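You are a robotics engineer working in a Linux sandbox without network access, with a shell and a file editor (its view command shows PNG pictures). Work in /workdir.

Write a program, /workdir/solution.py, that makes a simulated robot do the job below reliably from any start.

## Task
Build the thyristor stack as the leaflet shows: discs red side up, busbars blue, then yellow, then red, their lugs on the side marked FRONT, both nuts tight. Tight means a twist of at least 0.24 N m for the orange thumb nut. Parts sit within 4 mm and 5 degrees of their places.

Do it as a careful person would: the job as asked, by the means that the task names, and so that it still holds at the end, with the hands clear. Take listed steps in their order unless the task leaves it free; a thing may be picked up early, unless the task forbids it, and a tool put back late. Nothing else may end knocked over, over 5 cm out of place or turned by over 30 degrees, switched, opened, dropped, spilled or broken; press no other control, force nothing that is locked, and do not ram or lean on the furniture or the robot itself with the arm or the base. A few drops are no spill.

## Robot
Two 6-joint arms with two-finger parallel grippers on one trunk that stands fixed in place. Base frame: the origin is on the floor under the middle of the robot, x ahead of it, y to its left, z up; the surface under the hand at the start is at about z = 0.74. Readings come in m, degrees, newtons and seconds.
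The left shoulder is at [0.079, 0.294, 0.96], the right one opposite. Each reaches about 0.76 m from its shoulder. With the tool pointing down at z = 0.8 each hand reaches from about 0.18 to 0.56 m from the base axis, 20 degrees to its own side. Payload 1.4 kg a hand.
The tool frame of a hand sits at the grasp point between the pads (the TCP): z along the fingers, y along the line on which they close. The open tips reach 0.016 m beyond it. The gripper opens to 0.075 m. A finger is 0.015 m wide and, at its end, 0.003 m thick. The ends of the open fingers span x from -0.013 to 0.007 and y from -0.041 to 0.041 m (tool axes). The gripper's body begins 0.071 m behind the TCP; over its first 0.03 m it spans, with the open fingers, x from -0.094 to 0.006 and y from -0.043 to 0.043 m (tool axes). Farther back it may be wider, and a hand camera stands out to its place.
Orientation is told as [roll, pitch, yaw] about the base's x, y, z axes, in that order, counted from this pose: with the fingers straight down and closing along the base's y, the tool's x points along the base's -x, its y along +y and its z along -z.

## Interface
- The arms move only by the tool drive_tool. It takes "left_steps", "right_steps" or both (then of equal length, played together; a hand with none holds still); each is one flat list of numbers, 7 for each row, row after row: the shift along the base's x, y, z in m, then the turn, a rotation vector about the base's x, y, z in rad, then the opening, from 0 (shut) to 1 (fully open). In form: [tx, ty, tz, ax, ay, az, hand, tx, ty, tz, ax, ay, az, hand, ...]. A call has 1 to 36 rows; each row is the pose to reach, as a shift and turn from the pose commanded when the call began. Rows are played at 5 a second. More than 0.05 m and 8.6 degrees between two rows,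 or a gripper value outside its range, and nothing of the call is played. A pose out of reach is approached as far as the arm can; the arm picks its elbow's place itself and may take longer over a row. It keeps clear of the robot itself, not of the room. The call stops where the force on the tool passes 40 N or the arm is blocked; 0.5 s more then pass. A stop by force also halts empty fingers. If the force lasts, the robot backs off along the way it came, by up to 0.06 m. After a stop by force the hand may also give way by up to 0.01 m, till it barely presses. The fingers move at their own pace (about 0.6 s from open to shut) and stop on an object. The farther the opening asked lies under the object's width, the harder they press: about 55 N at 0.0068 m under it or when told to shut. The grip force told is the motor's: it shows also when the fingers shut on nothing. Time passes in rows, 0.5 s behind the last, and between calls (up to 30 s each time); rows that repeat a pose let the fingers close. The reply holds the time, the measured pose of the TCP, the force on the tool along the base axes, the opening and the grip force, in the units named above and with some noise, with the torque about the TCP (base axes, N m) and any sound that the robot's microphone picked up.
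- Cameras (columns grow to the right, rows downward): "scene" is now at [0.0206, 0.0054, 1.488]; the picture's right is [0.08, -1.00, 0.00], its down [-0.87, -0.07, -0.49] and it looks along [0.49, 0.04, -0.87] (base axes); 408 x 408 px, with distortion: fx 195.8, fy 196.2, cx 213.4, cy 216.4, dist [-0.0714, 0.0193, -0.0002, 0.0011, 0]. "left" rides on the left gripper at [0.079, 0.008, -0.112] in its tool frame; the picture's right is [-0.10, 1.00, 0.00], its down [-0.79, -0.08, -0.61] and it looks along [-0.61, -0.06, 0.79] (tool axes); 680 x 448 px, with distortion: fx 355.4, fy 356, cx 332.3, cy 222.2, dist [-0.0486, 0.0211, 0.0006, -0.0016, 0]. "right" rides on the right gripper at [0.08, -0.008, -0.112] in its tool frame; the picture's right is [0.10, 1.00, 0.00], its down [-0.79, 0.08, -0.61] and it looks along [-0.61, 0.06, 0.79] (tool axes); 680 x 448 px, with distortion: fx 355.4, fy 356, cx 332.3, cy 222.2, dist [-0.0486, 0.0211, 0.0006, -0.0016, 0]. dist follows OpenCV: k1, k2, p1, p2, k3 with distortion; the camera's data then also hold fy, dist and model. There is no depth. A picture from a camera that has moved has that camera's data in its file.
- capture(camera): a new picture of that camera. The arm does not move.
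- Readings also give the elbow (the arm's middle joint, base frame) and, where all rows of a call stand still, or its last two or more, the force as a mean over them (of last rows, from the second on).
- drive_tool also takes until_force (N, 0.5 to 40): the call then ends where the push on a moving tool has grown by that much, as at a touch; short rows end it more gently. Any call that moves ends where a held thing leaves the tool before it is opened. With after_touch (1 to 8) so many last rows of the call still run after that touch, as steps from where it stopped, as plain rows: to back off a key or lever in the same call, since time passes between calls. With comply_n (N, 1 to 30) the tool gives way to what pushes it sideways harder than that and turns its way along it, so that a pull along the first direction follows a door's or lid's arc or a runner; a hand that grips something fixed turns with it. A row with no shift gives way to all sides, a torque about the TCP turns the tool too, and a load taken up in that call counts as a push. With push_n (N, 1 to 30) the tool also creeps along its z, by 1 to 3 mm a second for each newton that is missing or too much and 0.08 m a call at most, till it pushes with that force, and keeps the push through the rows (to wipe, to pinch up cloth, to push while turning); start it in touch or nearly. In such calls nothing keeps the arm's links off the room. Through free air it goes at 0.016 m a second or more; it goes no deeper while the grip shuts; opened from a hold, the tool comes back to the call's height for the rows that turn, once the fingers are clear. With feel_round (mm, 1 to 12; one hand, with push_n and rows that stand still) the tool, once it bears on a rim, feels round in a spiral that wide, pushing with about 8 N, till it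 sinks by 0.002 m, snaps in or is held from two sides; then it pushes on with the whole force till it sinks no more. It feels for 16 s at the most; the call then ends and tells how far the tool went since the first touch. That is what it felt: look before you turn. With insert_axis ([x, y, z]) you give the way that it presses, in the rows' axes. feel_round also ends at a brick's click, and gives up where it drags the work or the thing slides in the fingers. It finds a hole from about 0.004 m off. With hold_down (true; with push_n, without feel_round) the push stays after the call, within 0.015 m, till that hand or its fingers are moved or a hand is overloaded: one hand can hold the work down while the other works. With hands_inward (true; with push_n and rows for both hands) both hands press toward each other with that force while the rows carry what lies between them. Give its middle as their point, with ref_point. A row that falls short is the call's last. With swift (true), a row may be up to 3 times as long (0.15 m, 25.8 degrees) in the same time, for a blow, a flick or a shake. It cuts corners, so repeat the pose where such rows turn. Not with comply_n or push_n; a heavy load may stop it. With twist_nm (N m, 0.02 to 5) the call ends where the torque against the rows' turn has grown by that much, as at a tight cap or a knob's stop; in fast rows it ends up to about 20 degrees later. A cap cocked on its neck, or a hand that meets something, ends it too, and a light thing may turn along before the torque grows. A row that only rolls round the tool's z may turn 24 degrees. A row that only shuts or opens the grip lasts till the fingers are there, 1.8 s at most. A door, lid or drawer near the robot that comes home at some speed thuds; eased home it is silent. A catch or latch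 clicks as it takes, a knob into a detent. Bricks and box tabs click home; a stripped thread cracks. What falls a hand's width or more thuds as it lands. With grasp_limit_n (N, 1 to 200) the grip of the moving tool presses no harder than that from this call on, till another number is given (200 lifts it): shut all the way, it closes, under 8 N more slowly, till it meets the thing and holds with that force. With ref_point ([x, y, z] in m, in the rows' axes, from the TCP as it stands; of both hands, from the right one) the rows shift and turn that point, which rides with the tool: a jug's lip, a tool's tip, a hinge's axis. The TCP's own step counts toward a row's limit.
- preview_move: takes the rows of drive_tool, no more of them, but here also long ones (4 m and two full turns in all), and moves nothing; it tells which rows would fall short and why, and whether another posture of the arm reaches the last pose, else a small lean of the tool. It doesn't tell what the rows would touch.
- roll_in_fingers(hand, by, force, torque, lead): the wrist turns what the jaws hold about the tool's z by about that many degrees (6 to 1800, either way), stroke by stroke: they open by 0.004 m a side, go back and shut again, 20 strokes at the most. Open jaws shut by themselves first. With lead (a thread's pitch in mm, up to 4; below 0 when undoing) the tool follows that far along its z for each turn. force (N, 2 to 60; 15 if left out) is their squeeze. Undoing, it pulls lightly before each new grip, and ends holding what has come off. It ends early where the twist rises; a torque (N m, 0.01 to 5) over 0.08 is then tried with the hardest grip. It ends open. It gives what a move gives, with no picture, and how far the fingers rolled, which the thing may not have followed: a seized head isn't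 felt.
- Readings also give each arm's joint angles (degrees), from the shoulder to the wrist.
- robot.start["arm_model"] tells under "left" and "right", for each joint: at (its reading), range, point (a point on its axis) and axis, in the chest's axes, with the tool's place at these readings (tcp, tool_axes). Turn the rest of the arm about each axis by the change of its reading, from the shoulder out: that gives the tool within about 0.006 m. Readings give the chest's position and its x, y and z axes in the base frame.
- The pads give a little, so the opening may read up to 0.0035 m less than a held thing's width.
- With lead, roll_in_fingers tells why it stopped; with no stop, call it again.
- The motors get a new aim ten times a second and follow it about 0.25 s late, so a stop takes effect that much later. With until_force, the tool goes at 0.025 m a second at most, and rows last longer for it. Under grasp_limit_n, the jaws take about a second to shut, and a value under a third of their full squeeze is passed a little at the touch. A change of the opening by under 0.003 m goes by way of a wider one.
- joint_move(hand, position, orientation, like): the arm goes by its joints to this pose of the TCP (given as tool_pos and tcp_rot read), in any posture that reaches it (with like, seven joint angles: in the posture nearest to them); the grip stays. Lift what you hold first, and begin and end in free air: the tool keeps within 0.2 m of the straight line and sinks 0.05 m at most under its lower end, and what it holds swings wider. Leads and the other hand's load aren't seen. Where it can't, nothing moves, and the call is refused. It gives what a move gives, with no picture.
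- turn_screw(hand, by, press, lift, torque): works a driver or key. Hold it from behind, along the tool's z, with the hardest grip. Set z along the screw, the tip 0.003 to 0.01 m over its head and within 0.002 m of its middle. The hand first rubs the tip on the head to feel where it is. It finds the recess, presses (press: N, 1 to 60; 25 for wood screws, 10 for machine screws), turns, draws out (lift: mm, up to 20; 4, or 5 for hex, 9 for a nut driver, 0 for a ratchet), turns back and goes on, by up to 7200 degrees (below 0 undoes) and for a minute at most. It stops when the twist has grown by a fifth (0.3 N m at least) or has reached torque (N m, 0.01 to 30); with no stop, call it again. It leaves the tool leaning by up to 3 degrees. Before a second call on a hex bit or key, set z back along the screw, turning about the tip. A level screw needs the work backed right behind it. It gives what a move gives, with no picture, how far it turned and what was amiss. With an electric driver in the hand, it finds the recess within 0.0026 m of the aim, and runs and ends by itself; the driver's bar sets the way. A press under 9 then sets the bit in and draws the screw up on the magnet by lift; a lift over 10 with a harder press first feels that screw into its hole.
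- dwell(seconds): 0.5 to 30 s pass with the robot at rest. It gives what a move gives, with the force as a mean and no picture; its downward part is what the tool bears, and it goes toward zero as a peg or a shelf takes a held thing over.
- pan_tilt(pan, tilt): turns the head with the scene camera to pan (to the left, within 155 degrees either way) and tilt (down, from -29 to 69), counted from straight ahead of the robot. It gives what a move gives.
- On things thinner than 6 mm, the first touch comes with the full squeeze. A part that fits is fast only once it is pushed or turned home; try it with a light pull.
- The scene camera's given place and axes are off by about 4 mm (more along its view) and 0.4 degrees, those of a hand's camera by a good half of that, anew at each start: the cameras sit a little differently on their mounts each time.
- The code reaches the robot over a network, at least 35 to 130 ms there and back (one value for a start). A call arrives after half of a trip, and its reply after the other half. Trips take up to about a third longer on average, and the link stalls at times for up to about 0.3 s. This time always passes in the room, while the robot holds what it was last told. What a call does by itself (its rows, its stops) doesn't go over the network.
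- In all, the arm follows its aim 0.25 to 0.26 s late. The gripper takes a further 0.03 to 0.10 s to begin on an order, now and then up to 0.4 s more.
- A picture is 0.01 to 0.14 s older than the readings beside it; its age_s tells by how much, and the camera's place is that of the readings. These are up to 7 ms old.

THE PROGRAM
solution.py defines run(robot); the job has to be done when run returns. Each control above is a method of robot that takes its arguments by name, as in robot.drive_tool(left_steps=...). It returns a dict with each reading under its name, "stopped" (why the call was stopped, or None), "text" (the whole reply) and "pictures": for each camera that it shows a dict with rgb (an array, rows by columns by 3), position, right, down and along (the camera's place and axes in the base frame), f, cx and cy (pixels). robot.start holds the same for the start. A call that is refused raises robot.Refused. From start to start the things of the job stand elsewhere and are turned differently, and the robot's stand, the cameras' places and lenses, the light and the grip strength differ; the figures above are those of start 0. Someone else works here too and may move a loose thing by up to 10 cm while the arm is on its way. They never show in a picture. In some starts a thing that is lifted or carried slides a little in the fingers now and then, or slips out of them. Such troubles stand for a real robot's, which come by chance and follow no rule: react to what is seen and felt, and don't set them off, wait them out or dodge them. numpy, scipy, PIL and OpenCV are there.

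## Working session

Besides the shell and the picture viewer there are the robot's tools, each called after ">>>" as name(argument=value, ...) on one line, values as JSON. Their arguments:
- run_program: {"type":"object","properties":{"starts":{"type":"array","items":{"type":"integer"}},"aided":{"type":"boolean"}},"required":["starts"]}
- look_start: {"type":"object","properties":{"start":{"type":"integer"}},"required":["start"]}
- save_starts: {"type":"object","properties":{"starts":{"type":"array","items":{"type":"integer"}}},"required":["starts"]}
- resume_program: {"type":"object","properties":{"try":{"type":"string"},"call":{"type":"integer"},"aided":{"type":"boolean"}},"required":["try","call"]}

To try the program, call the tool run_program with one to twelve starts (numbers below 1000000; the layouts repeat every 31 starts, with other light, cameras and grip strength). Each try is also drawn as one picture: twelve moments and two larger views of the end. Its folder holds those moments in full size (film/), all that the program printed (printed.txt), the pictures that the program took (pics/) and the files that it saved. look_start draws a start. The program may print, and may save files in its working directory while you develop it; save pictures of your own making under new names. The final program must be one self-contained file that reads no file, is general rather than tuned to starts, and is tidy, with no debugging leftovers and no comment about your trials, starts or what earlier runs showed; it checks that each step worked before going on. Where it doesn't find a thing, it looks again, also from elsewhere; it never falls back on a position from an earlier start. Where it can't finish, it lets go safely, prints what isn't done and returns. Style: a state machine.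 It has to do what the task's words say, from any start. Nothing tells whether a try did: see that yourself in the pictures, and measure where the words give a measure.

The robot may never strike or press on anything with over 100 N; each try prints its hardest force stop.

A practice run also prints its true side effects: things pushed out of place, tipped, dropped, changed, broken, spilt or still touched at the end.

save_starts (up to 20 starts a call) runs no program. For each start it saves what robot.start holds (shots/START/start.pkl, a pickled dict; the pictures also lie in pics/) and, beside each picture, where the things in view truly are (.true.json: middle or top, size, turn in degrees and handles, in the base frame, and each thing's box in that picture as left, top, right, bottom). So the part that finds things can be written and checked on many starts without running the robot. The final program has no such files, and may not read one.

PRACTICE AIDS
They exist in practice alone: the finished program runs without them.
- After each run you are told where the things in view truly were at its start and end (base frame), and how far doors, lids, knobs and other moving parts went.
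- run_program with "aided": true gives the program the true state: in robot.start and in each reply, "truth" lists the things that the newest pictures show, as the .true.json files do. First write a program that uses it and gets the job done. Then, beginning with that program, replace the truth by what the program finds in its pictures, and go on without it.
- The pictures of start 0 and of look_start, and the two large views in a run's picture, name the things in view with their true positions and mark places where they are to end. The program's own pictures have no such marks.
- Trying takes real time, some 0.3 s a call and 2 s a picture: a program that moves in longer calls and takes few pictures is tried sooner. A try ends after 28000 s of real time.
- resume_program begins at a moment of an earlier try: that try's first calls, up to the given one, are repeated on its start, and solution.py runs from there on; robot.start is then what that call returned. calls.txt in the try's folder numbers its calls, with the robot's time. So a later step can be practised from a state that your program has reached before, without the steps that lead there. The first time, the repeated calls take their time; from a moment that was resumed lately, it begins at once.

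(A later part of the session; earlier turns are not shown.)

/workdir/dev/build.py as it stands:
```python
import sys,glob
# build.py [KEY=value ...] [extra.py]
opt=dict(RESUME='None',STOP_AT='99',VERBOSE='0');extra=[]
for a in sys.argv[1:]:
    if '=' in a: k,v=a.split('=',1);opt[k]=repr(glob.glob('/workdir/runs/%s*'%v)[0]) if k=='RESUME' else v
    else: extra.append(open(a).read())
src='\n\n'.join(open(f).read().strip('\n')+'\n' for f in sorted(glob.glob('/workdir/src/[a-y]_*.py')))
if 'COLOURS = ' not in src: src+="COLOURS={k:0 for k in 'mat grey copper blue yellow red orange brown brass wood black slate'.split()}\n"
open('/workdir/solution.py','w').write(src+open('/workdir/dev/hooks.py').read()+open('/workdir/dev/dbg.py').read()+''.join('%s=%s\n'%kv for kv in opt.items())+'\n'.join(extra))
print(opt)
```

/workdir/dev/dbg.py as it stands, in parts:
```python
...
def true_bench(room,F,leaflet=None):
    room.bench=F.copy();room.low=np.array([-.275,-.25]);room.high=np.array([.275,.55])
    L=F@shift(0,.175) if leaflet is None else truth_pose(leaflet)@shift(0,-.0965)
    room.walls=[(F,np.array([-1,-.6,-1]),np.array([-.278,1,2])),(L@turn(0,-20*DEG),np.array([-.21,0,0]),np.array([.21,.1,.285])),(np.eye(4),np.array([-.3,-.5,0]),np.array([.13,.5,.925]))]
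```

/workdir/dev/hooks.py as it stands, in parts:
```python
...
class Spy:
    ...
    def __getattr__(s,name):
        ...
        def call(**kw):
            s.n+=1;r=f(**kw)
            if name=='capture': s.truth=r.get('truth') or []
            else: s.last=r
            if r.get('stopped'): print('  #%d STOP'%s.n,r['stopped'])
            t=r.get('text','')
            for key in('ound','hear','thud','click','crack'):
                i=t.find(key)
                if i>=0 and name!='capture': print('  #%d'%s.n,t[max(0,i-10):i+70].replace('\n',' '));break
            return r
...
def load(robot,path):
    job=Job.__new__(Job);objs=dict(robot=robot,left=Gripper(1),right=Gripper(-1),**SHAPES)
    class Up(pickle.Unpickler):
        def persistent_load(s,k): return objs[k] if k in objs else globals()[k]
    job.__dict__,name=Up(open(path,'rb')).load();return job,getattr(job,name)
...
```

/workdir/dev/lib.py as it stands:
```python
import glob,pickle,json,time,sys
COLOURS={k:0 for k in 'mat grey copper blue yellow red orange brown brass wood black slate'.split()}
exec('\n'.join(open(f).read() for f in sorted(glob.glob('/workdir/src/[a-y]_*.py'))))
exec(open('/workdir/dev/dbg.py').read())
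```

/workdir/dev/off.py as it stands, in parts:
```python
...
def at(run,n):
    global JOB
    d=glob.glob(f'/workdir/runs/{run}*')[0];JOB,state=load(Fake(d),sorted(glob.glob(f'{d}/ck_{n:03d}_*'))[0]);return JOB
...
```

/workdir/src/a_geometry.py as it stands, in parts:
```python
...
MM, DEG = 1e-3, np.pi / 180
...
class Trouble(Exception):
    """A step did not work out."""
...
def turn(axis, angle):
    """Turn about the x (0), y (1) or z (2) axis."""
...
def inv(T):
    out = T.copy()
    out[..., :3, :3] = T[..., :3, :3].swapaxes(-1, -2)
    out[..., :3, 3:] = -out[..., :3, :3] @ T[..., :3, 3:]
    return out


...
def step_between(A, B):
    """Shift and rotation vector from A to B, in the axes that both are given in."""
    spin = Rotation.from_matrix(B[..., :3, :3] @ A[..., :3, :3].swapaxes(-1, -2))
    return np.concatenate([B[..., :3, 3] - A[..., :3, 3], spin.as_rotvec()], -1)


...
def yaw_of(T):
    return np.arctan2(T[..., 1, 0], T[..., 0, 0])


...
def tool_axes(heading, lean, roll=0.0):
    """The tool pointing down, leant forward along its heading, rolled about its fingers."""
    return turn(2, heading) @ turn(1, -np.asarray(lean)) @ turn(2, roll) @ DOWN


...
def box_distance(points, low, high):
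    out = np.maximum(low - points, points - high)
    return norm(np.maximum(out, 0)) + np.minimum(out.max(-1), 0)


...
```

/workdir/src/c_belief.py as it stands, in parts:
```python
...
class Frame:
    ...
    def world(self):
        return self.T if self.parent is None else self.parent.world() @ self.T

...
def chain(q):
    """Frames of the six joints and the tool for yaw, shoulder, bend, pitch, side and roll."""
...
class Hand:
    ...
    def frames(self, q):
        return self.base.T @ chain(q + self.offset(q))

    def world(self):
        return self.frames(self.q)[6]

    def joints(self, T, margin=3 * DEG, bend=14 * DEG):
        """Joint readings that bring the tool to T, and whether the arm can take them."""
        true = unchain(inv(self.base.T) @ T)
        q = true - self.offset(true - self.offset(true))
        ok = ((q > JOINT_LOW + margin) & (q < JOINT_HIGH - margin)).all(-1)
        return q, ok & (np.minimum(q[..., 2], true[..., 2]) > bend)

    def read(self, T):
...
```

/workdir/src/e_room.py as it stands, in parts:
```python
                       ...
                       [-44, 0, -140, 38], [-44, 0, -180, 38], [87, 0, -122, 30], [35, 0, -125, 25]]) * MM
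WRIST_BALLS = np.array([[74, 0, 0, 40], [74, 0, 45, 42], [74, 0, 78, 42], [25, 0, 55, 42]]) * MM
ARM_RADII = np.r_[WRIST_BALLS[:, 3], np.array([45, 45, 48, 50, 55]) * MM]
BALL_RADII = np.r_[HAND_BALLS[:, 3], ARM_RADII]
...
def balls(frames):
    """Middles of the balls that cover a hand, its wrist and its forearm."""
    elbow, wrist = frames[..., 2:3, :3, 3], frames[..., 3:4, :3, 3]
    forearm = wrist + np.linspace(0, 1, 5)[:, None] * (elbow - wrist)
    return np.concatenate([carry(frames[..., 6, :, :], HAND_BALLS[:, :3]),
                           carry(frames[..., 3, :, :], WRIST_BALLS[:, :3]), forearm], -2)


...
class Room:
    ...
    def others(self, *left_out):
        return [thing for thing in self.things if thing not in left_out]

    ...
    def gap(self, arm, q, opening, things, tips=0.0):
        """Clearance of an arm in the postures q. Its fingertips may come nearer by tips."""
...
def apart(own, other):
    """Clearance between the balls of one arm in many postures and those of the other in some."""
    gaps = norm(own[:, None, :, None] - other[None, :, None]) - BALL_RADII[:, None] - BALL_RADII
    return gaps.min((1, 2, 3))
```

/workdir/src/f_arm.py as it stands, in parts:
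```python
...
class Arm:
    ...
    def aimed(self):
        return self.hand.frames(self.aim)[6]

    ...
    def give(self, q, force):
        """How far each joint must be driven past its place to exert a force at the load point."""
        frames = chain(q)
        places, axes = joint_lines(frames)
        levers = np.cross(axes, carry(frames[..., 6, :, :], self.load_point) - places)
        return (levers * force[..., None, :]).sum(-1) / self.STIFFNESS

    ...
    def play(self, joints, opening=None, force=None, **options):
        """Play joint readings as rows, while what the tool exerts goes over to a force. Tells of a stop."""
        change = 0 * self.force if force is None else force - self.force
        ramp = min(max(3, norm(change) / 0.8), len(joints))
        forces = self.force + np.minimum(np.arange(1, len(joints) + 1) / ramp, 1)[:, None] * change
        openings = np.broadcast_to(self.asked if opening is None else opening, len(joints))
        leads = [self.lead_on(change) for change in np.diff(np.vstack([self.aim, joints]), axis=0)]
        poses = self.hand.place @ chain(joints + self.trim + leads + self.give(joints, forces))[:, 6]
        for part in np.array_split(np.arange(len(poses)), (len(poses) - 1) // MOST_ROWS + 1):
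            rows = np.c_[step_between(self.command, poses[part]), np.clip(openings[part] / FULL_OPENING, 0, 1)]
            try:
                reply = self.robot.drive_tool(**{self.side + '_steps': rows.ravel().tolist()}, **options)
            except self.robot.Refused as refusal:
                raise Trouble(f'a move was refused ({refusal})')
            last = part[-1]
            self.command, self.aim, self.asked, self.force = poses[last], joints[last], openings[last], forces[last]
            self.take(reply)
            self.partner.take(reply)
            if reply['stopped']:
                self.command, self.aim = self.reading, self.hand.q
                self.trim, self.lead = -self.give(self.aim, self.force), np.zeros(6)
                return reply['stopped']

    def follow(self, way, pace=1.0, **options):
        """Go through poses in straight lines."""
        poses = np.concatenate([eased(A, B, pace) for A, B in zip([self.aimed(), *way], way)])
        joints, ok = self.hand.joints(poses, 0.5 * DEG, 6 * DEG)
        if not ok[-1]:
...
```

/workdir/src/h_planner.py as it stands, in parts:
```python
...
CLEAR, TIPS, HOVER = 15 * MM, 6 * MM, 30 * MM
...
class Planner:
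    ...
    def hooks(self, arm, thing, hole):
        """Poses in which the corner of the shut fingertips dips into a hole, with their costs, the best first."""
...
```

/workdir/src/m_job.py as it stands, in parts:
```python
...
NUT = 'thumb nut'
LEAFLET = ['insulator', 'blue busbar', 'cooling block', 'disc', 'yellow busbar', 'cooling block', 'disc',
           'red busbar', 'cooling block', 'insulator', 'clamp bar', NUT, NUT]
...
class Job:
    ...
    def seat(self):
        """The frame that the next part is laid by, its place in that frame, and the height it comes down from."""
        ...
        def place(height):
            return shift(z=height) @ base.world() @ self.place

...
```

```bash
cd /workdir; python3 - <<'E'
def sub(f,a,b,n=1):
    s=open(f).read();assert a in s,(f,a);open(f,'w').write(s.replace(a,b) if n==0 else s.replace(a,b,n))
sub('src/e_room.py',"[25, 0, 55, 42]","[25, 0, 38, 42]")
sub('src/f_arm.py','''                return reply['stopped']
''','''                return reply['stopped']
            if any(key.startswith(self.side + ' hand out of reach') for key in reply):
                self.aim = self.hand.q
                self.command = self.hand.place @ chain(self.aim + self.trim + self.give(self.aim, self.force))[6]
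                raise Trouble(f'the {self.side} arm was held back')
''')
sub('dev/hooks.py',"            if r.get('stopped'):","            for k in r:\n                if 'out of reach' in k: print('  #%d'%s.n,k,r[k])\n            if r.get('stopped'):")
E
cat > dev/x_prev.py <<'E'
def experiment(job,state):
    arm=job.arms[0];rnd=np.random.default_rng(0);done=0;T0=arm.aimed();T,lo,hi=job.room.walls[2];rec=[]
    while done<90:
        T=tool_axes(rnd.uniform(-1.5,.8),rnd.uniform(-.2,1.2),rnd.uniform(-.3,.3));T[:3,3]=[rnd.uniform(.2,.42),rnd.uniform(-.1,.35),rnd.uniform(.76,1.1)]
        q,ok=arm.hand.joints(T)
        if not ok: continue
        b=balls(arm.hand.frames(q));g=(box_distance(b,lo,hi)-BALL_RADII)
        if not -.01<g.min()<.06 or apart(b[None],arm.partner.balls())[0]<.02: continue
        done+=1;P=arm.hand.place@chain(np.linspace(arm.aim,q,9)[1:])[:,6]
        t=job.robot.r.preview_move(left_steps=np.c_[step_between(arm.command,P),np.full(8,.5)].ravel().tolist())['text']
        rec.append((q,t))
        if 'every' not in t: print('gap %.0f ball %d'%(g.min()*1e3,g.argmin()),b[g.argmin()]*1e3,q/DEG,t[27:120].replace('\n',' '))
    pickle.dump(rec,open('prev.pkl','wb'))
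    return state
E
python3 dev/build.py VERBOSE=1 RESUME=012_start0/ck_051 dev/x_nut.py dev/x_prev.py
```

```text
{'RESUME': "'/workdir/runs/012_start0/ck_051_bring.pkl'", 'STOP_AT': '99', 'VERBOSE': '1'}
```

>>> resume_program(try="012_start0", call=51, aided=true)

```text
start 0: the program ran to its end; ended at 97 s after 94 calls; force stops 0; side effects: stack nut0 is still touched; picture: runs/014_start0/film.png
truly, at the start (base frame, m): brown insulator middle [0.5, 0.069, 0.749], turned -132.0 degrees; blue-tipped busbar middle [0.346, -0.058, 0.763], turned 152.0 degrees; cooling block middle [0.541, 0.25, 0.752], turned -158.0 degrees; disc thyristor middle [0.462, 0.17, 0.75], turned -149.0 degrees; yellow-tipped busbar middle [0.42, -0.149, 0.762], turned -125.0 degrees; cooling block middle [0.596, 0.146, 0.752], turned -142.0 degrees; disc thyristor middle [0.373, 0.094, 0.75], turned 146.0 degrees; red-tipped busbar middle [0.501, -0.207, 0.762], turned -125.0 degrees; cooling block middle [0.692, 0.11, 0.752], turned -137.0 degrees; brown insulator middle [0.427, 0.022, 0.749], turned 24.0 degrees; clamp bar middle [0.74, 0.024, 0.745], turned -149.0 degrees; orange thumb nut middle [0.677, -0.064, 0.75], turned 118.0 degrees; orange thumb nut middle [0.585, -0.144, 0.75], turned 67.0 degrees; busbar rest middle [0.434, -0.159, 0.745], turned -125.0 degrees; stack foot middle [0.544, -0.021, 0.834], turned -135.0 degrees
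truly, at the end (base frame, m): brown insulator middle [0.5, 0.069, 0.749], turned -132.0 degrees; blue-tipped busbar middle [0.346, -0.058, 0.763], turned 152.0 degrees; cooling block middle [0.541, 0.25, 0.752], turned -158.0 degrees; disc thyristor middle [0.462, 0.17, 0.75], turned -149.0 degrees; yellow-tipped busbar middle [0.42, -0.149, 0.762], turned -125.0 degrees; cooling block middle [0.538, 0.149, 0.752], turned -152.0 degrees; disc thyristor middle [0.373, 0.094, 0.75], turned 146.0 degrees; red-tipped busbar middle [0.501, -0.207, 0.762], turned -125.0 degrees; cooling block middle [0.692, 0.11, 0.752], turned -137.0 degrees; brown insulator middle [0.427, 0.022, 0.749], turned 24.0 degrees; clamp bar middle [0.714, 0.038, 0.745], turned -169.0 degrees; orange thumb nut middle [0.545, -0.019, 0.955], turned -179.0 degrees; orange thumb nut middle [0.585, -0.144, 0.75], turned 67.0 degrees; stack foot middle [0.543, -0.017, 0.834], turned -130.0 degrees; busbar rest middle [0.434, -0.159, 0.745], turned -125.0 degrees; leaflet middle [0.747, -0.233, 0.873], turned -128.0 degrees
22 m and 8.0 degrees; no c
gap 1 ball 7 [160.87  58.04 809.14] [-61.81  19.76 128.9  -26.9   38.03 -29.48]  row 8 (row 8: the arm would meet the robot's body; short by 0.02 m and 3.0 degrees; no clear
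gap 19 ball 7 [178.67 223.03 843.65] [ -5.93   8.55 141.64  -4.37   9.32 -34.62]  row 8 (row 8: the arm would meet the robot's body; short by 0.008 m and 1.0 degrees; no clea
gap -10 ball 7 [150.01  73.01 802.65] [-63.93  21.86 132.72 -40.77  10.54 -11.65]  row 8 (row 8: the arm would meet the robot's body; short by 0.037 m and 5.0 degrees; no clea
gap -10 ball 6 [155.63   4.68 937.33] [-70.36  28.1  124.05 -42.49  42.74 -24.96]  row 8 (row 8: the arm would meet the robot's body; short by 0.029 m and 4.0 degrees; no clea
gap 10 ball 7 [170.49 208.25 834.25] [-26.06  13.79 136.7   -8.12   6.09 -17.63]  row 8 (row 8: the arm would meet the robot's body; short by 0.012 m and 1.0 degrees; no clea
gap -8 ball 7 [151.65  35.09 820.58] [-65.1   20.89 118.31  -1.43  50.32 -45.22]  row 8 (row 8: the arm would meet the robot's body; short by 0.036 m and 6.0 degrees; no clea
gap 2 ball 7 [107.38 293.05 956.99] [-14.13 -52.69 138.71  37.13  25.59  -7.4 ]  row 6, 7, 8 (row 6: the arm would meet the robot's body; short by 0.004 m and 2.0 degrees; n
gap 3 ball 7 [162.9  176.81 854.44] [-27.43  -9.54 147.54  -6.26  25.18 -42.66]  row 8 (row 8: the arm would meet the robot's body; short by 0.014 m and 4.0 degrees; no clea
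gap 9 ball 7 [168.51 305.51 835.66] [-19.34 -17.   156.08  -7.02 -29.78  33.65]  row 8 (row 8: the arm would meet the robot's body; short by 0.009 m and 3.0 degrees; no clea
#51 BRING 24s 
#52  follow l 1 miss [ 1.24 -1.04 -0.71] dq [-0.03 -0.07  0.18  0.22 -0.06 -0.2 ]
#53  follow r 1 miss [-0.47  0.1  -1.86] dq [ 0.06  0.11  0.28 -0.34 -0.03  0.38]
#53 THREAD 32s 
stroke 0
#54  look l seen 6 innov 1.5  | thum 0.91/23/1 true-est [ 1.97  0.28 -1.29] tilt 1 inhand [-0.21 -0.5  -1.74  1.58 -0.28 -0.05]
#55  look r seen 5 innov 0.9  | thum 0.90/20/0 true-est [ 1.54 -1.18 -0.31] tilt 1 inhand [-0.15 -0.03 -1.71  1.65 -0.35 -0.06]
Traceback (most recent call last):
  File "solution.py", line 1699, in run
    try: state=state()
               ~~~~~^^
  File "solution.py", line 1757, in thread
    arm.settle(tool(h),.7*MM,carry(thing.T,HOLES*.3))
               ~~~~^^^
  File "solution.py", line 1754, in <lambda>
    tool=lambda h,k=0:place(h)@turns[k]@inv(thing.T)
                               ~~~~~^^^
IndexError: index 0 is out of bounds for axis 0 with size 0
```

```bash
cd /workdir; grep "^gap" runs/014_start0/printed.txt | cut -c1-150 | sort -k2 -n | tail -8; cat > /tmp/t.py <<'E'
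exec(open('/workdir/dev/off.py').read())
job=at('014_start0',53);arm=job.move.arm;nut=job.move.thing;base,level,lift=job.seat();place=base.world()@level;grip=inv(nut.T)
away = np.arctan2(*(arm.hand.place[:3, 3] - place[:3, 3])[1::-1])
turns = turn(2, away + np.pi - yaw_of(place @ grip) - np.arange(0, 360, 4) * DEG)
q, ok = arm.hand.joints(place @ turns @ grip, 6 * DEG, 18 * DEG)
print(ok*1,job.room.gap(arm, q[ok], 40 * MM, job.room.others(nut), TIPS)*1e3, grip)
E
python3 /tmp/t.py
```

```text
gap 1 ball 7 [160.87  58.04 809.14] [-61.81  19.76 128.9  -26.9   38.03 -29.48]  row 8 (row 8: the arm would meet the robot's body; short by 0.02 m an
gap 2 ball 7 [107.38 293.05 956.99] [-14.13 -52.69 138.71  37.13  25.59  -7.4 ]  row 6, 7, 8 (row 6: the arm would meet the robot's body; short by 0.0
gap 3 ball 7 [162.9  176.81 854.44] [-27.43  -9.54 147.54  -6.26  25.18 -42.66]  row 8 (row 8: the arm would meet the robot's body; short by 0.014 m a
gap 6 ball 4 [204.07 255.68 856.1 ] [  4.83   7.14 153.6    3.22 -45.39  79.72]  row 8 (row 8: the arm would meet the robot's body; short by 0.005 m a
gap 9 ball 7 [101.33 228.19 964.05] [-36.46 -67.52 141.74  25.8    3.61 -15.74]  row 7, 8 (row 7: the arm would meet the robot's body; short by 0.022 
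gap 9 ball 7 [168.51 305.51 835.66] [-19.34 -17.   156.08  -7.02 -29.78  33.65]  row 8 (row 8: the arm would meet the robot's body; short by 0.009 m a
gap 10 ball 7 [170.49 208.25 834.25] [-26.06  13.79 136.7   -8.12   6.09 -17.63]  row 8 (row 8: the arm would meet the robot's body; short by 0.012 m 
gap 19 ball 7 [178.67 223.03 843.65] [ -5.93   8.55 141.64  -4.37   9.32 -34.62]  row 8 (row 8: the arm would meet the robot's body; short by 0.008 m 
[0 0 0 0 0 0 0 0 0 0 0 0 0 0 0 0 0 0 0 0 0 0 0 0 0 0 0 0 1 1 1 1 1 1 1 1 1 1 1 1 1 1 1 1 1 1 1 1 1 1 1 1 1 1 1 1 1 1 1 1 1 1 1 0 0 0 0 0 0 0 0 0 0 0 0 0 0 0 0 0 0 0 0 0 0 0 0 0 0 0] [-16.   -16.   -18.   -16.   -18.   -18.   -18.   -18.   -19.8  -20.   -20.   -20.   -20.   -20.   -20.   -20.   -20.   -18.33 -18.   -18.   -18.   -18.   -18.   -16.   -16.   -14.   -12.   -11.18
 -10.44  -9.    -8.06  -7.28  -6.71  -5.1   -4.47] [[ 0.1   0.98 -0.14  0.  ]
 [ 0.58 -0.17 -0.79  0.01]
 [-0.81  0.   -0.59  0.02]
 [ 0.    0.    0.    1.  ]]
```

```bash
cd /workdir; cat >> /tmp/t.py <<'E'
for t in job.room.others(nut): print(t.shape.name,(job.room.gap(arm, q[ok], 40 * MM, [t], TIPS)*1e3)[::5],t.world()[:3,3])
print(place, (place@turns@grip)[45])
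E
python3 /tmp/t.py | tail -24
```

```text
 [ 0.58 -0.17 -0.79  0.01]
 [-0.81  0.   -0.59  0.02]
 [ 0.    0.    0.    1.  ]]
insulator [20. 20. 20. 20. 20. 20. 20.] [0.5  0.07 0.74]
blue busbar [20.   20.   20.   20.    2.83  2.83 20.  ] [ 0.34 -0.07  0.75]
cooling block [20. 20. 20. 20. 20. 20. 20.] [0.54 0.25 0.74]
disc [20. 20. 20. 20. 20. 20. 20.] [0.46 0.17 0.74]
yellow busbar [20.   20.    7.21  4.47 20.   20.   20.  ] [ 0.43 -0.16  0.75]
cooling block [20. 20. 20. 20. 20. 20. 20.] [0.54 0.15 0.74]
disc [20. 20. 20. 20. 20. 20. 20.] [0.37 0.09 0.74]
red busbar [ 9.8   8.49 20.   20.   20.   20.   20.  ] [ 0.52 -0.22  0.75]
cooling block [20. 20. 20. 20. 20. 20. 20.] [0.69 0.11 0.74]
insulator [20. 20. 20. 20. 20. 20. 12.] [0.43 0.02 0.74]
clamp bar [20. 20. 20. 20. 20. 20. 20.] [0.72 0.04 0.74]
thumb nut [ 5.66 20.   20.   20.   20.   20.   20.  ] [ 0.59 -0.15  0.74]
busbar rest [13.56 14.14 14.97 14.97 14.14 19.8  20.  ] [ 0.43 -0.16  0.74]
foot [-16.   -18.   -20.   -20.   -18.   -14.    -8.06] [ 0.54 -0.02  0.74]
[[-0.65  0.76  0.    0.54]
 [-0.76 -0.65 -0.   -0.02]
 [ 0.   -0.    1.    0.76]
 [ 0.    0.    0.    1.  ]] [[-0.51 -0.51  0.69  0.53]
 [-0.3   0.86  0.41 -0.02]
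 [-0.8   0.   -0.59  0.78]
 [ 0.    0.    0.    1.  ]]
```

```bash
cd /workdir; sed -i 's/np.array(\[.13,.5,.925\])/np.array([.165,.5,.95])/' dev/dbg.py; python3 - <<'E'
s=open('/workdir/dev/x_nut.py').read()
s=s[:s.index('def experiment')]+'''def experiment(job,state):
    LEAFLET[0]=NUT
    return state
'''
open('/workdir/dev/x_nut.py','w').write(s)
E
python3 dev/build.py VERBOSE=1 RESUME=012_start0/ck_051 dev/x_nut.py
```

```text
{'RESUME': "'/workdir/runs/012_start0/ck_051_bring.pkl'", 'STOP_AT': '99', 'VERBOSE': '1'}
```

>>> resume_program(try="012_start0", call=51, aided=true)

```text
start 0: the program ran to its end; ended at 166 s after 39 calls; force stops 0; side effects: stack nut0 is still touched; picture: runs/015_start0/film.png
truly, at the start (base frame, m): brown insulator middle [0.5, 0.069, 0.749], turned -132.0 degrees; blue-tipped busbar middle [0.346, -0.058, 0.763], turned 152.0 degrees; cooling block middle [0.541, 0.25, 0.752], turned -158.0 degrees; disc thyristor middle [0.462, 0.17, 0.75], turned -149.0 degrees; yellow-tipped busbar middle [0.42, -0.149, 0.762], turned -125.0 degrees; cooling block middle [0.596, 0.146, 0.752], turned -142.0 degrees; disc thyristor middle [0.373, 0.094, 0.75], turned 146.0 degrees; red-tipped busbar middle [0.501, -0.207, 0.762], turned -125.0 degrees; cooling block middle [0.692, 0.11, 0.752], turned -137.0 degrees; brown insulator middle [0.427, 0.022, 0.749], turned 24.0 degrees; clamp bar middle [0.74, 0.024, 0.745], turned -149.0 degrees; orange thumb nut middle [0.677, -0.064, 0.75], turned 118.0 degrees; orange thumb nut middle [0.585, -0.144, 0.75], turned 67.0 degrees; busbar rest middle [0.434, -0.159, 0.745], turned -125.0 degrees; stack foot middle [0.544, -0.021, 0.834], turned -135.0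 degrees
truly, at the end (base frame, m): brown insulator middle [0.5, 0.069, 0.749], turned -132.0 degrees; blue-tipped busbar middle [0.346, -0.058, 0.763], turned 152.0 degrees; cooling block middle [0.541, 0.25, 0.752], turned -158.0 degrees; disc thyristor middle [0.462, 0.17, 0.75], turned -149.0 degrees; yellow-tipped busbar middle [0.42, -0.149, 0.762], turned -125.0 degrees; cooling block middle [0.538, 0.149, 0.752], turned -152.0 degrees; disc thyristor middle [0.373, 0.094, 0.75], turned 146.0 degrees; red-tipped busbar middle [0.501, -0.207, 0.762], turned -125.0 degrees; cooling block middle [0.692, 0.11, 0.752], turned -137.0 degrees; brown insulator middle [0.427, 0.022, 0.749], turned 24.0 degrees; clamp bar middle [0.714, 0.038, 0.745], turned -169.0 degrees; orange thumb nut middle [0.573, 0.022, 0.93], turned -122.0 degrees; orange thumb nut middle [0.585, -0.144, 0.75], turned 67.0 degrees; stack foot middle [0.54, -0.005, 0.834], turned -141.0 degrees; busbar rest middle [0.434, -0.159, 0.745], turned -125.0 degrees; leaflet middle [0.747, -0.233, 0.873], turned -128.0 degrees
9, 0.0, 75.4, 35.7, 82.8, -3.0]
left_elbow: [0.213, 0.254, 1.184]
right_tool_pos: [0.5652, 0.0158, 0.9413]
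right_tcp_rot: [-3.4, -53.4, -13.9]
right_ft_force: [2.0, 0.7, -2.9]
right_mean force: [3.04, 2.31, -2.35]
right_ft_torque: [-0.03, 0.17, 0.03]
right_opening: 0.0301
right_grip_force: 53.1
right_joint angles: [41.0, 57.7, 0.0, 38.0, 49.6, 133.6, 42.4]
right_elbow: [0.243, -0.1399, 1.101]
right joints allow a turn about the tool's z of: [70.0, -20.0]
chest position: [-0.0001, -0.0, 0.9599]
chest axes: [[1.0, 0.0, -0.0001], [0.0, 1.0, 0.0], [0.0001, 0.0, 1.0]]
head pan, tilt: [4.7, 60.4]
#76 back lag [ 0.98  0.15  7.75  0.58 -0.48  0.2 ] F [1.4, -0.5, 2.5] T [-0.01, 0.01, 0.0] op 29.5 t 120.1
#77 turn lag [ 1.79 -1.39  6.15 -0.83 -0.69  0.52] F [-4.7, -5.3, -0.4] T [-0.24, 0.07, 0.11] op 29.5 t 123.3
#78 back lag [ 1.3   0.41  3.77  0.65 -0.52  0.14] F [1.0, -0.4, 1.1] T [0.0, 0.08, 0.0] op 30.6 t 129.0
#79 turn lag [ 2.59 -1.81  2.45 -0.81 -0.28  0.65] F [-2.6, -3.6, -0.3] T [-0.31, 0.14, 0.14] op 30.6 t 132.1
#80 back lag [ 0.95  0.11  4.28  0.51 -0.73 -0.09] F [0.9, -0.8, 1.2] T [-0.05, -0.09, -0.03] op 30.8 t 137.4
#81 turn lag [ 2.46 -1.24  3.26 -1.03 -0.45  1.  ] F [-0.5, -0.1, -1.1] T [-0.38, 0.11, 0.03] op 30.8 t 140.5
#82  look l seen 6 innov 0.3  | thum 0.75/20/7 true-est [ 1.49 -1.89 -1.05] tilt 0
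   TRUE {'centre': [0.57, 0.016, 0.931], 'yaw': 166.0, 'tilt': 0, 'foot_top_z': [0.921, 0.942]} est [-42.15   0.01 181.49]
#83 back lag [ 1.14  0.3   6.21  0.58 -0.71  0.05] F [1.7, -0.2, 2.4] T [0.0, 0.05, -0.02] op 30.8 t 145.4
#84 turn lag [ 1.91 -0.69  5.51 -1.13 -0.71  1.17] F [-1.0, -2.4, -0.2] T [-0.42, 0.15, 0.06] op 30.8 t 148.5
#85 back lag [ 1.33 -0.6   7.02  0.54 -0.89  0.11] F [-0.6, 0.6, 2.2] T [-0.13, -0.26, -0.04] op 29.7 t 153.3
#86 turn lag [ 1.51 -0.27  6.68 -1.26 -0.77  1.  ] F [0.5, 0.4, 0.9] T [-0.58, 0.15, 0.04] op 29.7 t 156.5
#87 back lag [ 2.15 -0.09  6.52  0.47 -0.75 -0.13] F [1.5, 0.3, 1.9] T [-0.06, 0.09, -0.05] op 29.7 t 161.1
#88 turn lag [ 1.62  1.65  6.3  -0.71 -0.68  0.94] F [-2.0, -2.0, 0.1] T [-0.44, 0.11, 0.08] op 29.7 t 164.3
#89  look l seen 5 innov 0.1  | thum 0.20/15/0 true-est [ 2.17  3.89 -1.99] tilt 1
   TRUE {'centre': [0.573, 0.02, 0.931], 'yaw': -122.0, 'tilt': 1, 'foot_top_z': [0.921, 0.941]} est [-42.15   0.01 181.46]
  #90 right hand out of reach, approached as far as the arm can row 1 (row 1: the arm would meet the other arm; short by 0.008 m and 6.0 degrees)
#90 TROUBLE the right arm was held back
```

```bash
cd /workdir; grep -v "^left\|^right\|^chest\|^head" runs/015_start0/printed.txt | sed -n 1,45p | cut -c1-210; cat runs/015_start0/calls.txt | tail -3
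```

```text
#51 BRING 1s 
#52  follow l 1 miss [ 0.44 -0.54 -1.93] dq [-0.03  0.22 -0.09  0.28  0.12 -0.25]
#53  follow r 2 miss [ 1.32  0.57 -2.55] dq [-0.02  0.08  0.23  0.38 -0.15 -0.08]
#53 THREAD 13s 
stroke 100
#54  look l seen 5 innov 1.0  | thum 0.36/14/3 true-est [-0.43 -1.5   9.07] tilt 2 inhand [-0.21 -1.   -1.83  1.63 -0.26 -0.01]
#55  look r seen 3 innov 0.7  | thum 0.90/20/0 true-est [ 3.94 -1.65 -0.37] tilt 1 inhand [-0.14 -1.44 -1.94  1.66 -0.3   0.04]
#56  follow r 1 miss [ 1.15 -0.17 -2.2 ] dq [ 0.06 -0.44  1.14 -0.42 -0.39  0.16]
#59  settle r 4 calls miss 0.5 trim [-0.08  0.33 -0.78  0.44  0.17 -0.01]
#60  look l seen 6 innov 0.4  | thum 0.86/14/10 true-est [ 1.66 -3.1  -0.49] tilt 1 inhand [ 0.13  0.77 -1.78  2.2  -0.31  0.01]
#61  look r seen 3 innov 0.2  | thum 0.80/20/0 true-est [ 2.08 -2.4   0.03] tilt 1 inhand [ 0.09  0.48 -1.82  2.19 -0.33  0.01]
#62  follow r 1 miss [ 1.08 -0.45 -2.01] dq [ 0.01 -0.16  0.7  -0.01 -0.04 -0.08]
#67  settle r 6 calls miss 1.4 trim [-0.06  0.18 -0.4   0.19  0.07  0.  ]
#68  follow r 1 miss [ 0.24  0.31 -0.55] dq [-0.02 -0.73  1.63 -1.22 -0.07  0.12]
#68 down lag [ 0.03 -0.39 -0.6   0.09 -0.22 -0.14] F [1.0, 0.0, 0.5] T [0.02, -0.02, -0.03] op 30.1 t 101.8
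#69 pressed lag [-0.39 -0.86 -4.14 -0.34  0.12 -0.23] F [1.9, 0.6, -0.6] T [-0.14, 0.26, -0.05] op 30.1 t 103.1
#70  look l seen 6 innov 0.1  | thum 0.80/20/1 true-est [ 1.21 -1.88 -0.19] tilt 0 inhand [ 0.05  0.19 -1.86  2.15 -0.3   0.02]
   TRUE {'centre': [0.57, 0.015, 0.933], 'yaw': -178.0, 'tilt': 0, 'foot_top_z': [0.923, 0.943]} est [-41.45   0.35 182.58]
#71  wiggle 1.5 [ 0.09  0.65 -4.42  0.28 -0.09 -0.25] -> [-0.27  0.57 -4.79  0.34 -0.29 -0.21]
#71 wiggled lag [ 0.34 -0.41 -4.78 -0.34  0.29 -0.21] F [0.6, 1.0, 0.2] T [-0.12, 0.18, 0.06] op 30.1 t 108.7
None
#72 turned lag [ 0.02 -0.66 -5.28 -0.44  0.79  0.3 ] F [0.5, 0.7, -1.4] T [-0.26, -0.11, 0.03] op 30.1 t 111.8
#73  look l seen 6 innov 0.1  | thum 0.67/12/1 true-est [ 1.52 -2.53 -0.56] tilt 0 inhand [ 0.18 -0.04 -1.87  2.1  -0.31  0.08]
   TRUE {'centre': [0.57, 0.015, 0.932], 'yaw': 87.0, 'tilt': 0, 'foot_top_z': [0.922, 0.942]} est [-41.61   1.01 181.95]
#74 pulled lag [ 0.41 -0.27 -4.56 -0.4   0.47  0.25] F [2.0, 0.7, -2.9] T [-0.03, 0.17, 0.03] op 30.1 t 113.8
time: 113.8
#76 back lag [ 0.98  0.15  7.75  0.58 -0.48  0.2 ] F [1.4, -0.5, 2.5] T [-0.01, 0.01, 0.0] op 29.5 t 120.1
#77 turn lag [ 1.79 -1.39  6.15 -0.83 -0.69  0.52] F [-4.7, -5.3, -0.4] T [-0.24, 0.07, 0.11] op 29.5 t 123.3
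#78 back lag [ 1.3   0.41  3.77  0.65 -0.52  0.14] F [1.0, -0.4, 1.1] T [0.0, 0.08, 0.0] op 30.6 t 129.0
#79 turn lag [ 2.59 -1.81  2.45 -0.81 -0.28  0.65] F [-2.6, -3.6, -0.3] T [-0.31, 0.14, 0.14] op 30.6 t 132.1
#80 back lag [ 0.95  0.11  4.28  0.51 -0.73 -0.09] F [0.9, -0.8, 1.2] T [-0.05, -0.09, -0.03] op 30.8 t 137.4
#81 turn lag [ 2.46 -1.24  3.26 -1.03 -0.45  1.  ] F [-0.5, -0.1, -1.1] T [-0.38, 0.11, 0.03] op 30.8 t 140.5
#82  look l seen 6 innov 0.3  | thum 0.75/20/7 true-est [ 1.49 -1.89 -1.05] tilt 0
   TRUE {'centre': [0.57, 0.016, 0.931], 'yaw': 166.0, 'tilt': 0, 'foot_top_z': [0.921, 0.942]} est [-42.15   0.01 181.49]
#83 back lag [ 1.14  0.3   6.21  0.58 -0.71  0.05] F [1.7, -0.2, 2.4] T [0.0, 0.05, -0.02] op 30.8 t 145.4
#84 turn lag [ 1.91 -0.69  5.51 -1.13 -0.71  1.17] F [-1.0, -2.4, -0.2] T [-0.42, 0.15, 0.06] op 30.8 t 148.5
#85 back lag [ 1.33 -0.6   7.02  0.54 -0.89  0.11] F [-0.6, 0.6, 2.2] T [-0.13, -0.26, -0.04] op 29.7 t 153.3
#86 turn lag [ 1.51 -0.27  6.68 -1.26 -0.77  1.  ] F [0.5, 0.4, 0.9] T [-0.58, 0.15, 0.04] op 29.7 t 156.5
#87 back lag [ 2.15 -0.09  6.52  0.47 -0.75 -0.13] F [1.5, 0.3, 1.9] T [-0.06, 0.09, -0.05] op 29.7 t 161.1
#88 turn lag [ 1.62  1.65  6.3  -0.71 -0.68  0.94] F [-2.0, -2.0, 0.1] T [-0.44, 0.11, 0.08] op 29.7 t 164.3
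#89  look l seen 5 innov 0.1  | thum 0.20/15/0 true-est [ 2.17  3.89 -1.99] tilt 1
   TRUE {'centre': [0.573, 0.02, 0.931], 'yaw': -122.0, 'tilt': 1, 'foot_top_z': [0.921, 0.941]} est [-42.15   0.01 181.46]
  #90 right hand out of reach, approached as far as the arm can row 1 (row 1: the arm would meet the other arm; short by 0.008 m and 6.0 degrees)
#90 TROUBLE the right arm was held back
88 164.3 s drive_tool
89 164.3 s capture
90 165.8 s drive_tool
```

View /workdir/runs/015_start0/film.png

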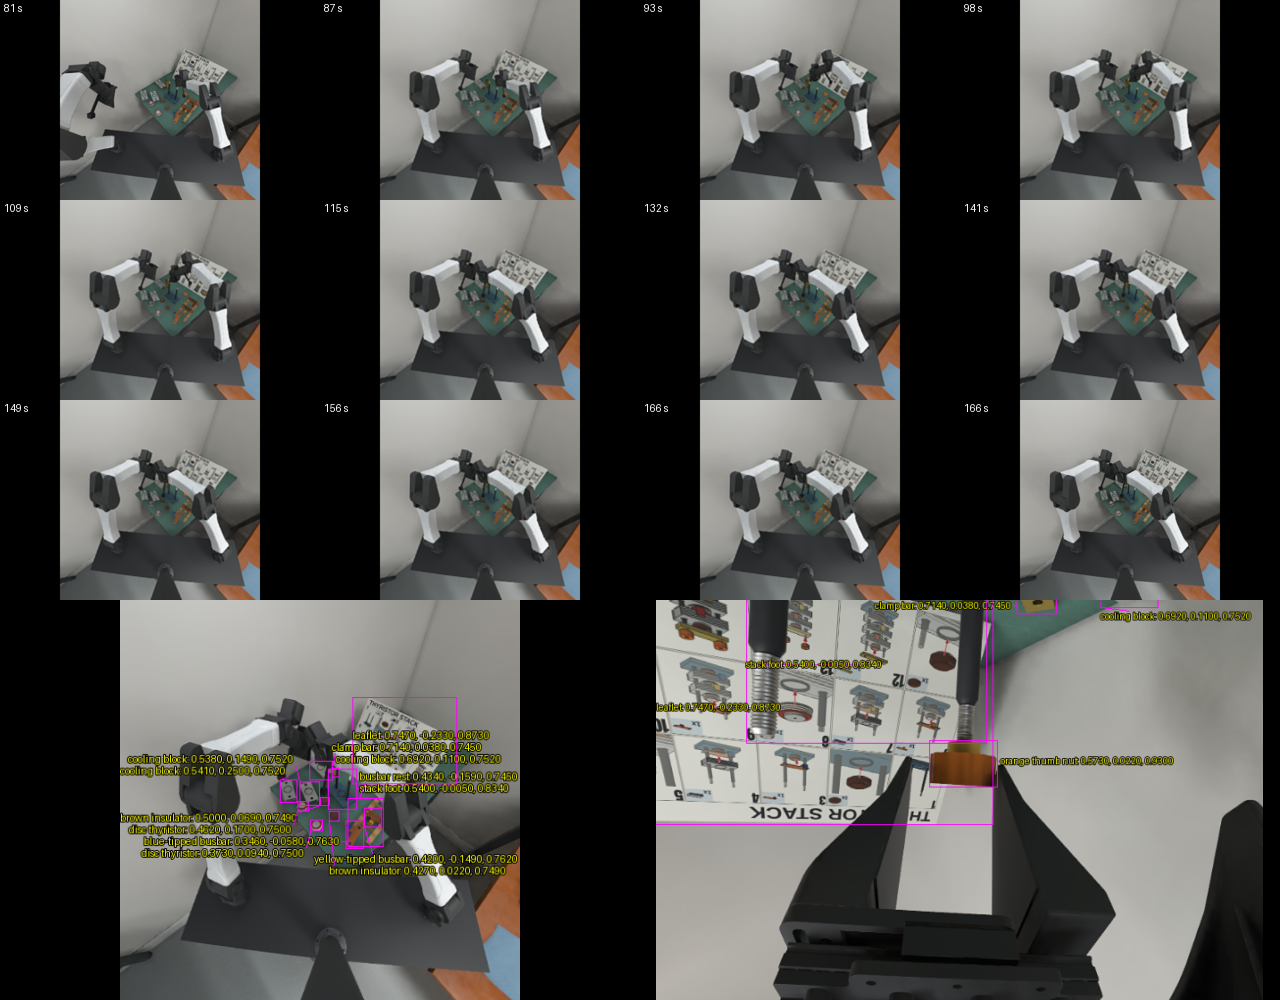

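```bash
cd /workdir; cat > /tmp/t.py <<'E'
exec(open('/workdir/dev/lib.py').read())
for run in('012_start0','015_start0'):
    P=pickle.load(open(f'/workdir/runs/{run}/plays.pkl','rb'));print(run)
    for p in P:
        e=(p['cmd']-p['q']-p['give'])/DEG
        print(p['n'],p['side'][0],'%2d'%p['rows'],'move',np.array2string((p['q']-p['q0'])/DEG,formatter={'all':lambda x:'%6.1f'%x}),'err',np.array2string(e,formatter={'all':lambda x:'%5.2f'%x}),'q',(p['q']/DEG).round().astype(int)[1:4],p['force'][2])
E
python3 /tmp/t.py | head -66; grep -n "^#\|^ *[0-9-]" runs/010_start0/printed.txt | head -3
```

```text
012_start0
1 l  6 move [  25.6  -30.1   19.0    1.1   -1.0   25.6] err [ 0.36 -0.31  0.45 -0.04 -0.22  0.32] q [-14  93  78] 0.0
2 r  8 move [ -39.8  -30.7   20.0    0.9    1.6  -39.4] err [ 0.07 -0.50  0.23  0.06  0.19  0.01] q [-14  93  78] 0.0
4 l 12 move [ -44.2   52.6  -30.2  -31.5   30.7  -69.4] err [-0.16  0.33 -0.24  0.14  0.34 -0.22] q [39 63 46] 0.0
6 l  5 move [  10.0   11.7  -34.1   34.7  -18.8    1.8] err [ 0.26  0.73 -1.09  0.47 -0.47  0.14] q [50 28 81] 0.0
8 l 11 move [  -5.2   -4.6   29.7  -17.5   -8.5   54.5] err [-0.18 -0.07  0.29 -0.24 -0.13  0.33] q [46 58 63] 0.0
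10 l 11 move [  38.5  -58.5   33.1   15.8   -1.5   12.3] err [ 0.26  0.16 -0.81  0.46 -0.18  0.44] q [-13  92  79] 0.0
11 r  9 move [  30.8   43.7   -9.3  -20.6    0.4   47.0] err [ 0.17  0.49 -0.30 -0.34  0.33  0.09] q [30 84 57] 0.0
13 r 11 move [   8.9   14.5  -29.7   14.4   -3.2  -52.0] err [ 0.16  0.47 -0.49  0.45 -0.23 -0.24] q [44 54 71] 0.0
16 l 14 move [ -27.3   53.9   -4.0  -86.5    0.2   -2.6] err [-0.19  0.30 -0.02 -0.56 -0.18  0.21] q [41 88 -8] 0.0
18 l  3 move [   0.1    2.8    0.1   -2.6   -0.2    0.1] err [-0.20  0.30  0.12 -0.41 -0.34  0.11] q [ 44  88 -10] 0.0
20 l  2 move [  -0.0    0.7    0.3   -1.3   -0.0   -0.0] err [ 0.05  0.36  0.05  0.05 -0.26  0.09] q [ 45  88 -11] 0.0
21 l  1 move [   0.1    0.1    0.1    0.4   -0.2   -0.1] err [-0.02  0.29  0.08  0.03 -0.09  0.18] q [ 45  88 -11] 0.0
22 l  3 move [  -0.2    1.0    0.1   -1.1    0.2   -0.1] err [ 0.19  0.37  0.26 -0.25 -0.25  0.25] q [ 46  88 -12] 0.0
23 l  8 move [   0.2    0.1    0.2   -0.2   -0.2    0.2] err [ 0.04  0.29  0.07 -0.07 -0.09  0.07] q [ 46  88 -12] -4.0
24 l 13 move [  -1.9   -9.1   17.9   -8.1    1.0   -1.2] err [-0.00 -0.17  0.13 -1.01  0.57 -0.18] q [ 37 106 -20] -4.0
25 l  9 move [   0.0   -0.2    0.3   -0.7    0.2   -0.1] err [-0.09 -0.16  0.03  0.62 -0.11 -0.07] q [ 36 107 -21] 0.0
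26 l  5 move [  -0.0   -6.6   -1.6    9.1    0.1   -0.0] err [-0.05 -0.42 -0.18  0.02 -0.26 -0.01] q [ 30 105 -12] 0.0
28 l 13 move [  -1.3   42.3  -85.4   33.9  -19.9   50.2] err [-0.02  0.42  0.35  0.10 -0.09  0.16] q [72 20 22] 0.0
29 l  1 move [   0.2    0.5   -0.0    0.5    0.0    0.1] err [-0.03 -0.03  1.12 -0.79  0.24  0.07] q [72 20 22] 0.0
30 l  9 move [  -0.1    5.4    7.6  -13.0    0.2   -0.0] err [ 0.01  0.80 -0.53 -0.04  0.07  0.08] q [78 27  9] 0.0
32 l  3 move [  -0.0    2.9   -2.0   -1.7    0.0   -0.0] err [ 0.29  0.34 -0.30  0.11 -0.25  0.16] q [81 25  7] 0.0
34 l  2 move [   0.2    0.9   -0.6   -0.0   -0.2    0.1] err [ 0.11  0.46 -0.48 -0.14 -0.19  0.09] q [82 25  7] 0.0
35 l  1 move [  -0.1    0.2   -0.9    0.3    0.1   -0.1] err [ 0.14  0.28  0.11 -0.30 -0.29  0.10] q [82 24  8] 0.0
36 l  3 move [   0.0    0.8   -0.3   -0.7   -0.0    0.1] err [ 0.11  0.54 -0.07 -0.17 -0.27  0.00] q [82 24  7] 0.0
37 l  8 move [   0.1    0.1    0.2   -0.1   -0.3    0.0] err [ 0.04  0.45 -0.30 -0.07  0.03 -0.05] q [83 24  7] -4.0
38 l 10 move [   0.8  -14.5   30.1  -15.7    0.6   -1.6] err [-0.32 -0.09  0.77 -0.35 -0.98  1.84] q [68 54 -9] -4.0
39 l  9 move [   0.1   -0.1    0.4   -1.6    0.7   -0.7] err [ 0.04 -0.11 -0.03  1.46 -0.90  0.86] q [ 68  54 -10] 0.0
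40 l  7 move [   3.7  -10.9   13.3   -0.2   -3.5    3.0] err [ 0.20 -0.63  0.02  0.78 -0.47  0.29] q [ 57  68 -11] 0.0
42 l 16 move [  25.6  -69.3   24.0   89.6   21.1  -47.3] err [ 0.16 -0.14 -0.65  0.38  0.02  0.06] q [-12  92  79] 0.0
43 r 15 move [ -10.0   22.6   -8.8  -67.1   -2.0   15.3] err [ 0.20  0.50 -0.20 -0.61 -0.30  0.24] q [67 45  4] 0.0
45 r  1 move [  -0.1    0.8    0.2   -1.7   -0.2   -0.1] err [ 0.31  0.56 -0.29 -0.41 -0.56  0.03] q [68 45  3] 0.0
47 r  4 move [   0.3    2.3    0.3   -2.9   -0.5   -0.0] err [-0.01  0.55 -0.65  0.22  0.04 -0.15] q [70 45  0] 0.0
48 r  1 move [  -0.2    0.3   -0.7    0.7    0.1    0.0] err [-0.04  0.52 -0.27  0.05  0.32 -0.22] q [71 44  1] 0.0
49 r  1 move [  -0.1    0.1   -0.0   -0.2    0.3   -0.1] err [ 0.02  0.40 -0.25  0.27  0.00 -0.12] q [71 44  1] 0.0
50 r  6 move [   0.1   -4.5   -0.4    5.1   -0.1    0.0] err [-0.09 -0.55 -0.06  0.27  0.10 -0.13] q [66 44  6] 0.2
52 l 12 move [  -8.4   43.7  -34.5  -41.1  -39.1   27.0] err [ 0.00  0.00  0.00  0.00  0.00  0.00] q [31 57 38] 0.0
015_start0
52 l 12 move [ -23.5   44.3  -30.2  -42.8   -7.7   -3.8] err [-0.04  0.21 -0.15 -0.45 -0.29  0.37] q [32 61 36] 0.0
53 r 18 move [   0.5   -6.6  -29.0   51.7   45.2  -44.8] err [-0.13  0.41 -0.66 -0.02  0.41 -0.08] q [60 15 57] 0.2
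56 r  2 move [  -0.2   -0.7    3.8   -2.1    0.4   -0.2] err [-0.21  0.64 -0.98  0.33  0.65 -0.31] q [59 18 55] 0.2
57 r  1 move [   0.1    1.3   -2.9    1.5    0.3   -0.3] err [-0.33 -0.12  0.61 -0.64  0.60 -0.09] q [61 15 57] 0.2
58 r  1 move [  -0.3   -1.6    3.4   -2.3    0.5    0.2] err [-0.11  0.28 -1.15  0.70  0.22 -0.07] q [59 18 54] 0.2
59 r  1 move [   0.1    1.0   -2.2    1.5   -0.1   -0.0] err [ 0.04  0.24 -0.55  0.40 -0.18 -0.10] q [60 16 56] 0.2
62 r  2 move [   0.1   -1.2    4.1   -3.2    0.3    0.2] err [ 0.01  0.16 -1.18  0.22  0.39  0.23] q [59 20 52] 0.2
63 r  1 move [  -0.0    0.7   -3.4    1.4    0.1   -0.1] err [ 0.03 -0.29  1.40 -0.91  0.29  0.34] q [59 17 54] 0.2
64 r  1 move [   0.1   -1.2    5.0   -2.5   -0.1    0.2] err [-0.02  0.44 -1.51  0.69  0.29  0.22] q [58 22 51] 0.2
65 r  1 move [  -0.0    1.0   -3.0    1.5   -0.0   -0.0] err [-0.04  0.35 -0.49  0.42  0.34  0.16] q [59 19 53] 0.2
66 r  1 move [  -0.1   -0.1    0.6   -0.1    0.2    0.1] err [ 0.03  0.01 -0.12  0.18  0.15  0.05] q [59 20 53] 0.2
67 r  1 move [   0.1   -0.2    0.3   -0.2   -0.2   -0.0] err [ 0.05 -0.11 -0.34  0.20  0.09 -0.06] q [59 20 53] 0.2
68 r  4 move [   0.0   -1.5    4.4   -3.4   -0.1    0.1] err [ 0.07  0.57 -1.73  1.19  0.12 -0.10] q [57 24 49] 0.2
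69 r  4 move [   0.0    0.3   -0.1    0.3   -0.3   -0.1] err [ 0.02  0.25 -1.63  0.89  0.42 -0.04] q [58 24 49] -1.0
71 r 24 move [  -0.0    0.6   -1.2    0.8    0.0   -0.0] err [-0.12  0.17 -1.07  0.65  0.34 -0.09] q [58 23 50] -1.0
72 r 13 move [  18.9   -0.4    0.5   -0.1  -85.8   84.9] err [ 0.17 -0.19 -0.21 -0.06 -0.51  0.48] q [58 24 50] -1.0
74 r  6 move [   0.1   -0.2    0.3   -0.5   -0.2   -0.0] err [ 0.12 -0.01 -0.56  0.40 -0.32  0.52] q [58 24 50] 2.0
75 r  5 move [  -0.0   -0.3    0.7   -0.5    0.1   -0.1] err [ 0.12  0.27 -1.22  0.87 -0.38  0.64] q [58 25 49] 0.0
76 r 18 move [ -19.1    0.8   -3.5    2.2   86.7  -85.0] err [-0.02  0.39  0.90 -0.48 -0.24 -0.08] q [58 21 51] 0.0
77 r 13 move [  19.2   -1.4    3.0   -2.3  -87.5   83.9] err [ 0.07  0.91 -0.62  0.92  0.41  1.65] q [57 24 49] 0.0
78 r 18 move [ -19.2    1.0   -1.2    0.8   87.5  -83.7] err [-0.03  0.82 -0.89  1.04 -0.24 -0.21] q [58 23 50] 0.0
79 r 13 move [  19.0   -0.7    1.3   -0.9  -87.0   83.6] err [ 0.25  0.60 -0.68  1.05  0.01  1.74] q [57 24 49] 0.0
80 r 18 move [ -19.0    0.0   -0.1    0.2   86.7  -83.5] err [-0.09  1.49 -2.03  1.75  0.10 -0.35] q [57 24 49] 0.0
81 r 13 move [  19.0   -0.3    0.6   -0.8  -86.8   83.0] err [ 0.16  0.89 -1.19  1.61  0.06  2.26] q [57 25 48] 0.0
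83 r 18 move [ -19.0    0.2    0.3   -0.2   86.7  -82.9] err [-0.07  1.08 -0.84  0.90 -0.05 -0.23] q [57 25 48] 0.0
84 r 13 move [  19.2   -0.6    1.2   -1.2  -87.1   82.8] err [ 0.04  1.24 -1.50  1.88  0.23  2.52] q [57 26 47] 0.0
85 r 18 move [ -19.3    0.4   -1.1    1.3   87.1  -83.1] err [ 0.01  1.23 -0.93  0.83 -0.05 -0.00] q [57 25 48] 0.0
86 r 13 move [  19.4   -0.1    0.3   -0.6  -87.4   83.3] err [-0.08  0.93 -0.66  1.18  0.52  2.33] q [57 25 48] 0.0
1:0.00 1 [ 0.05  0.26 -0.35  0.53  0.38  0.3 ] [0.8, 0.9, 0.7] [0.01, -0.02, 0.0] 5.1
2:0.10 1 [ 0.02  0.21 -0.    0.24  0.36  0.28] [2.5, 1.2, 1.0] [-0.04, 0.06, -0.02] 5.8
3:0.20 1 [0.11 0.31 0.12 0.25 0.22 0.16] [1.6, 0.3, 0.8] [-0.02, 0.03, 0.05] 6.6
```

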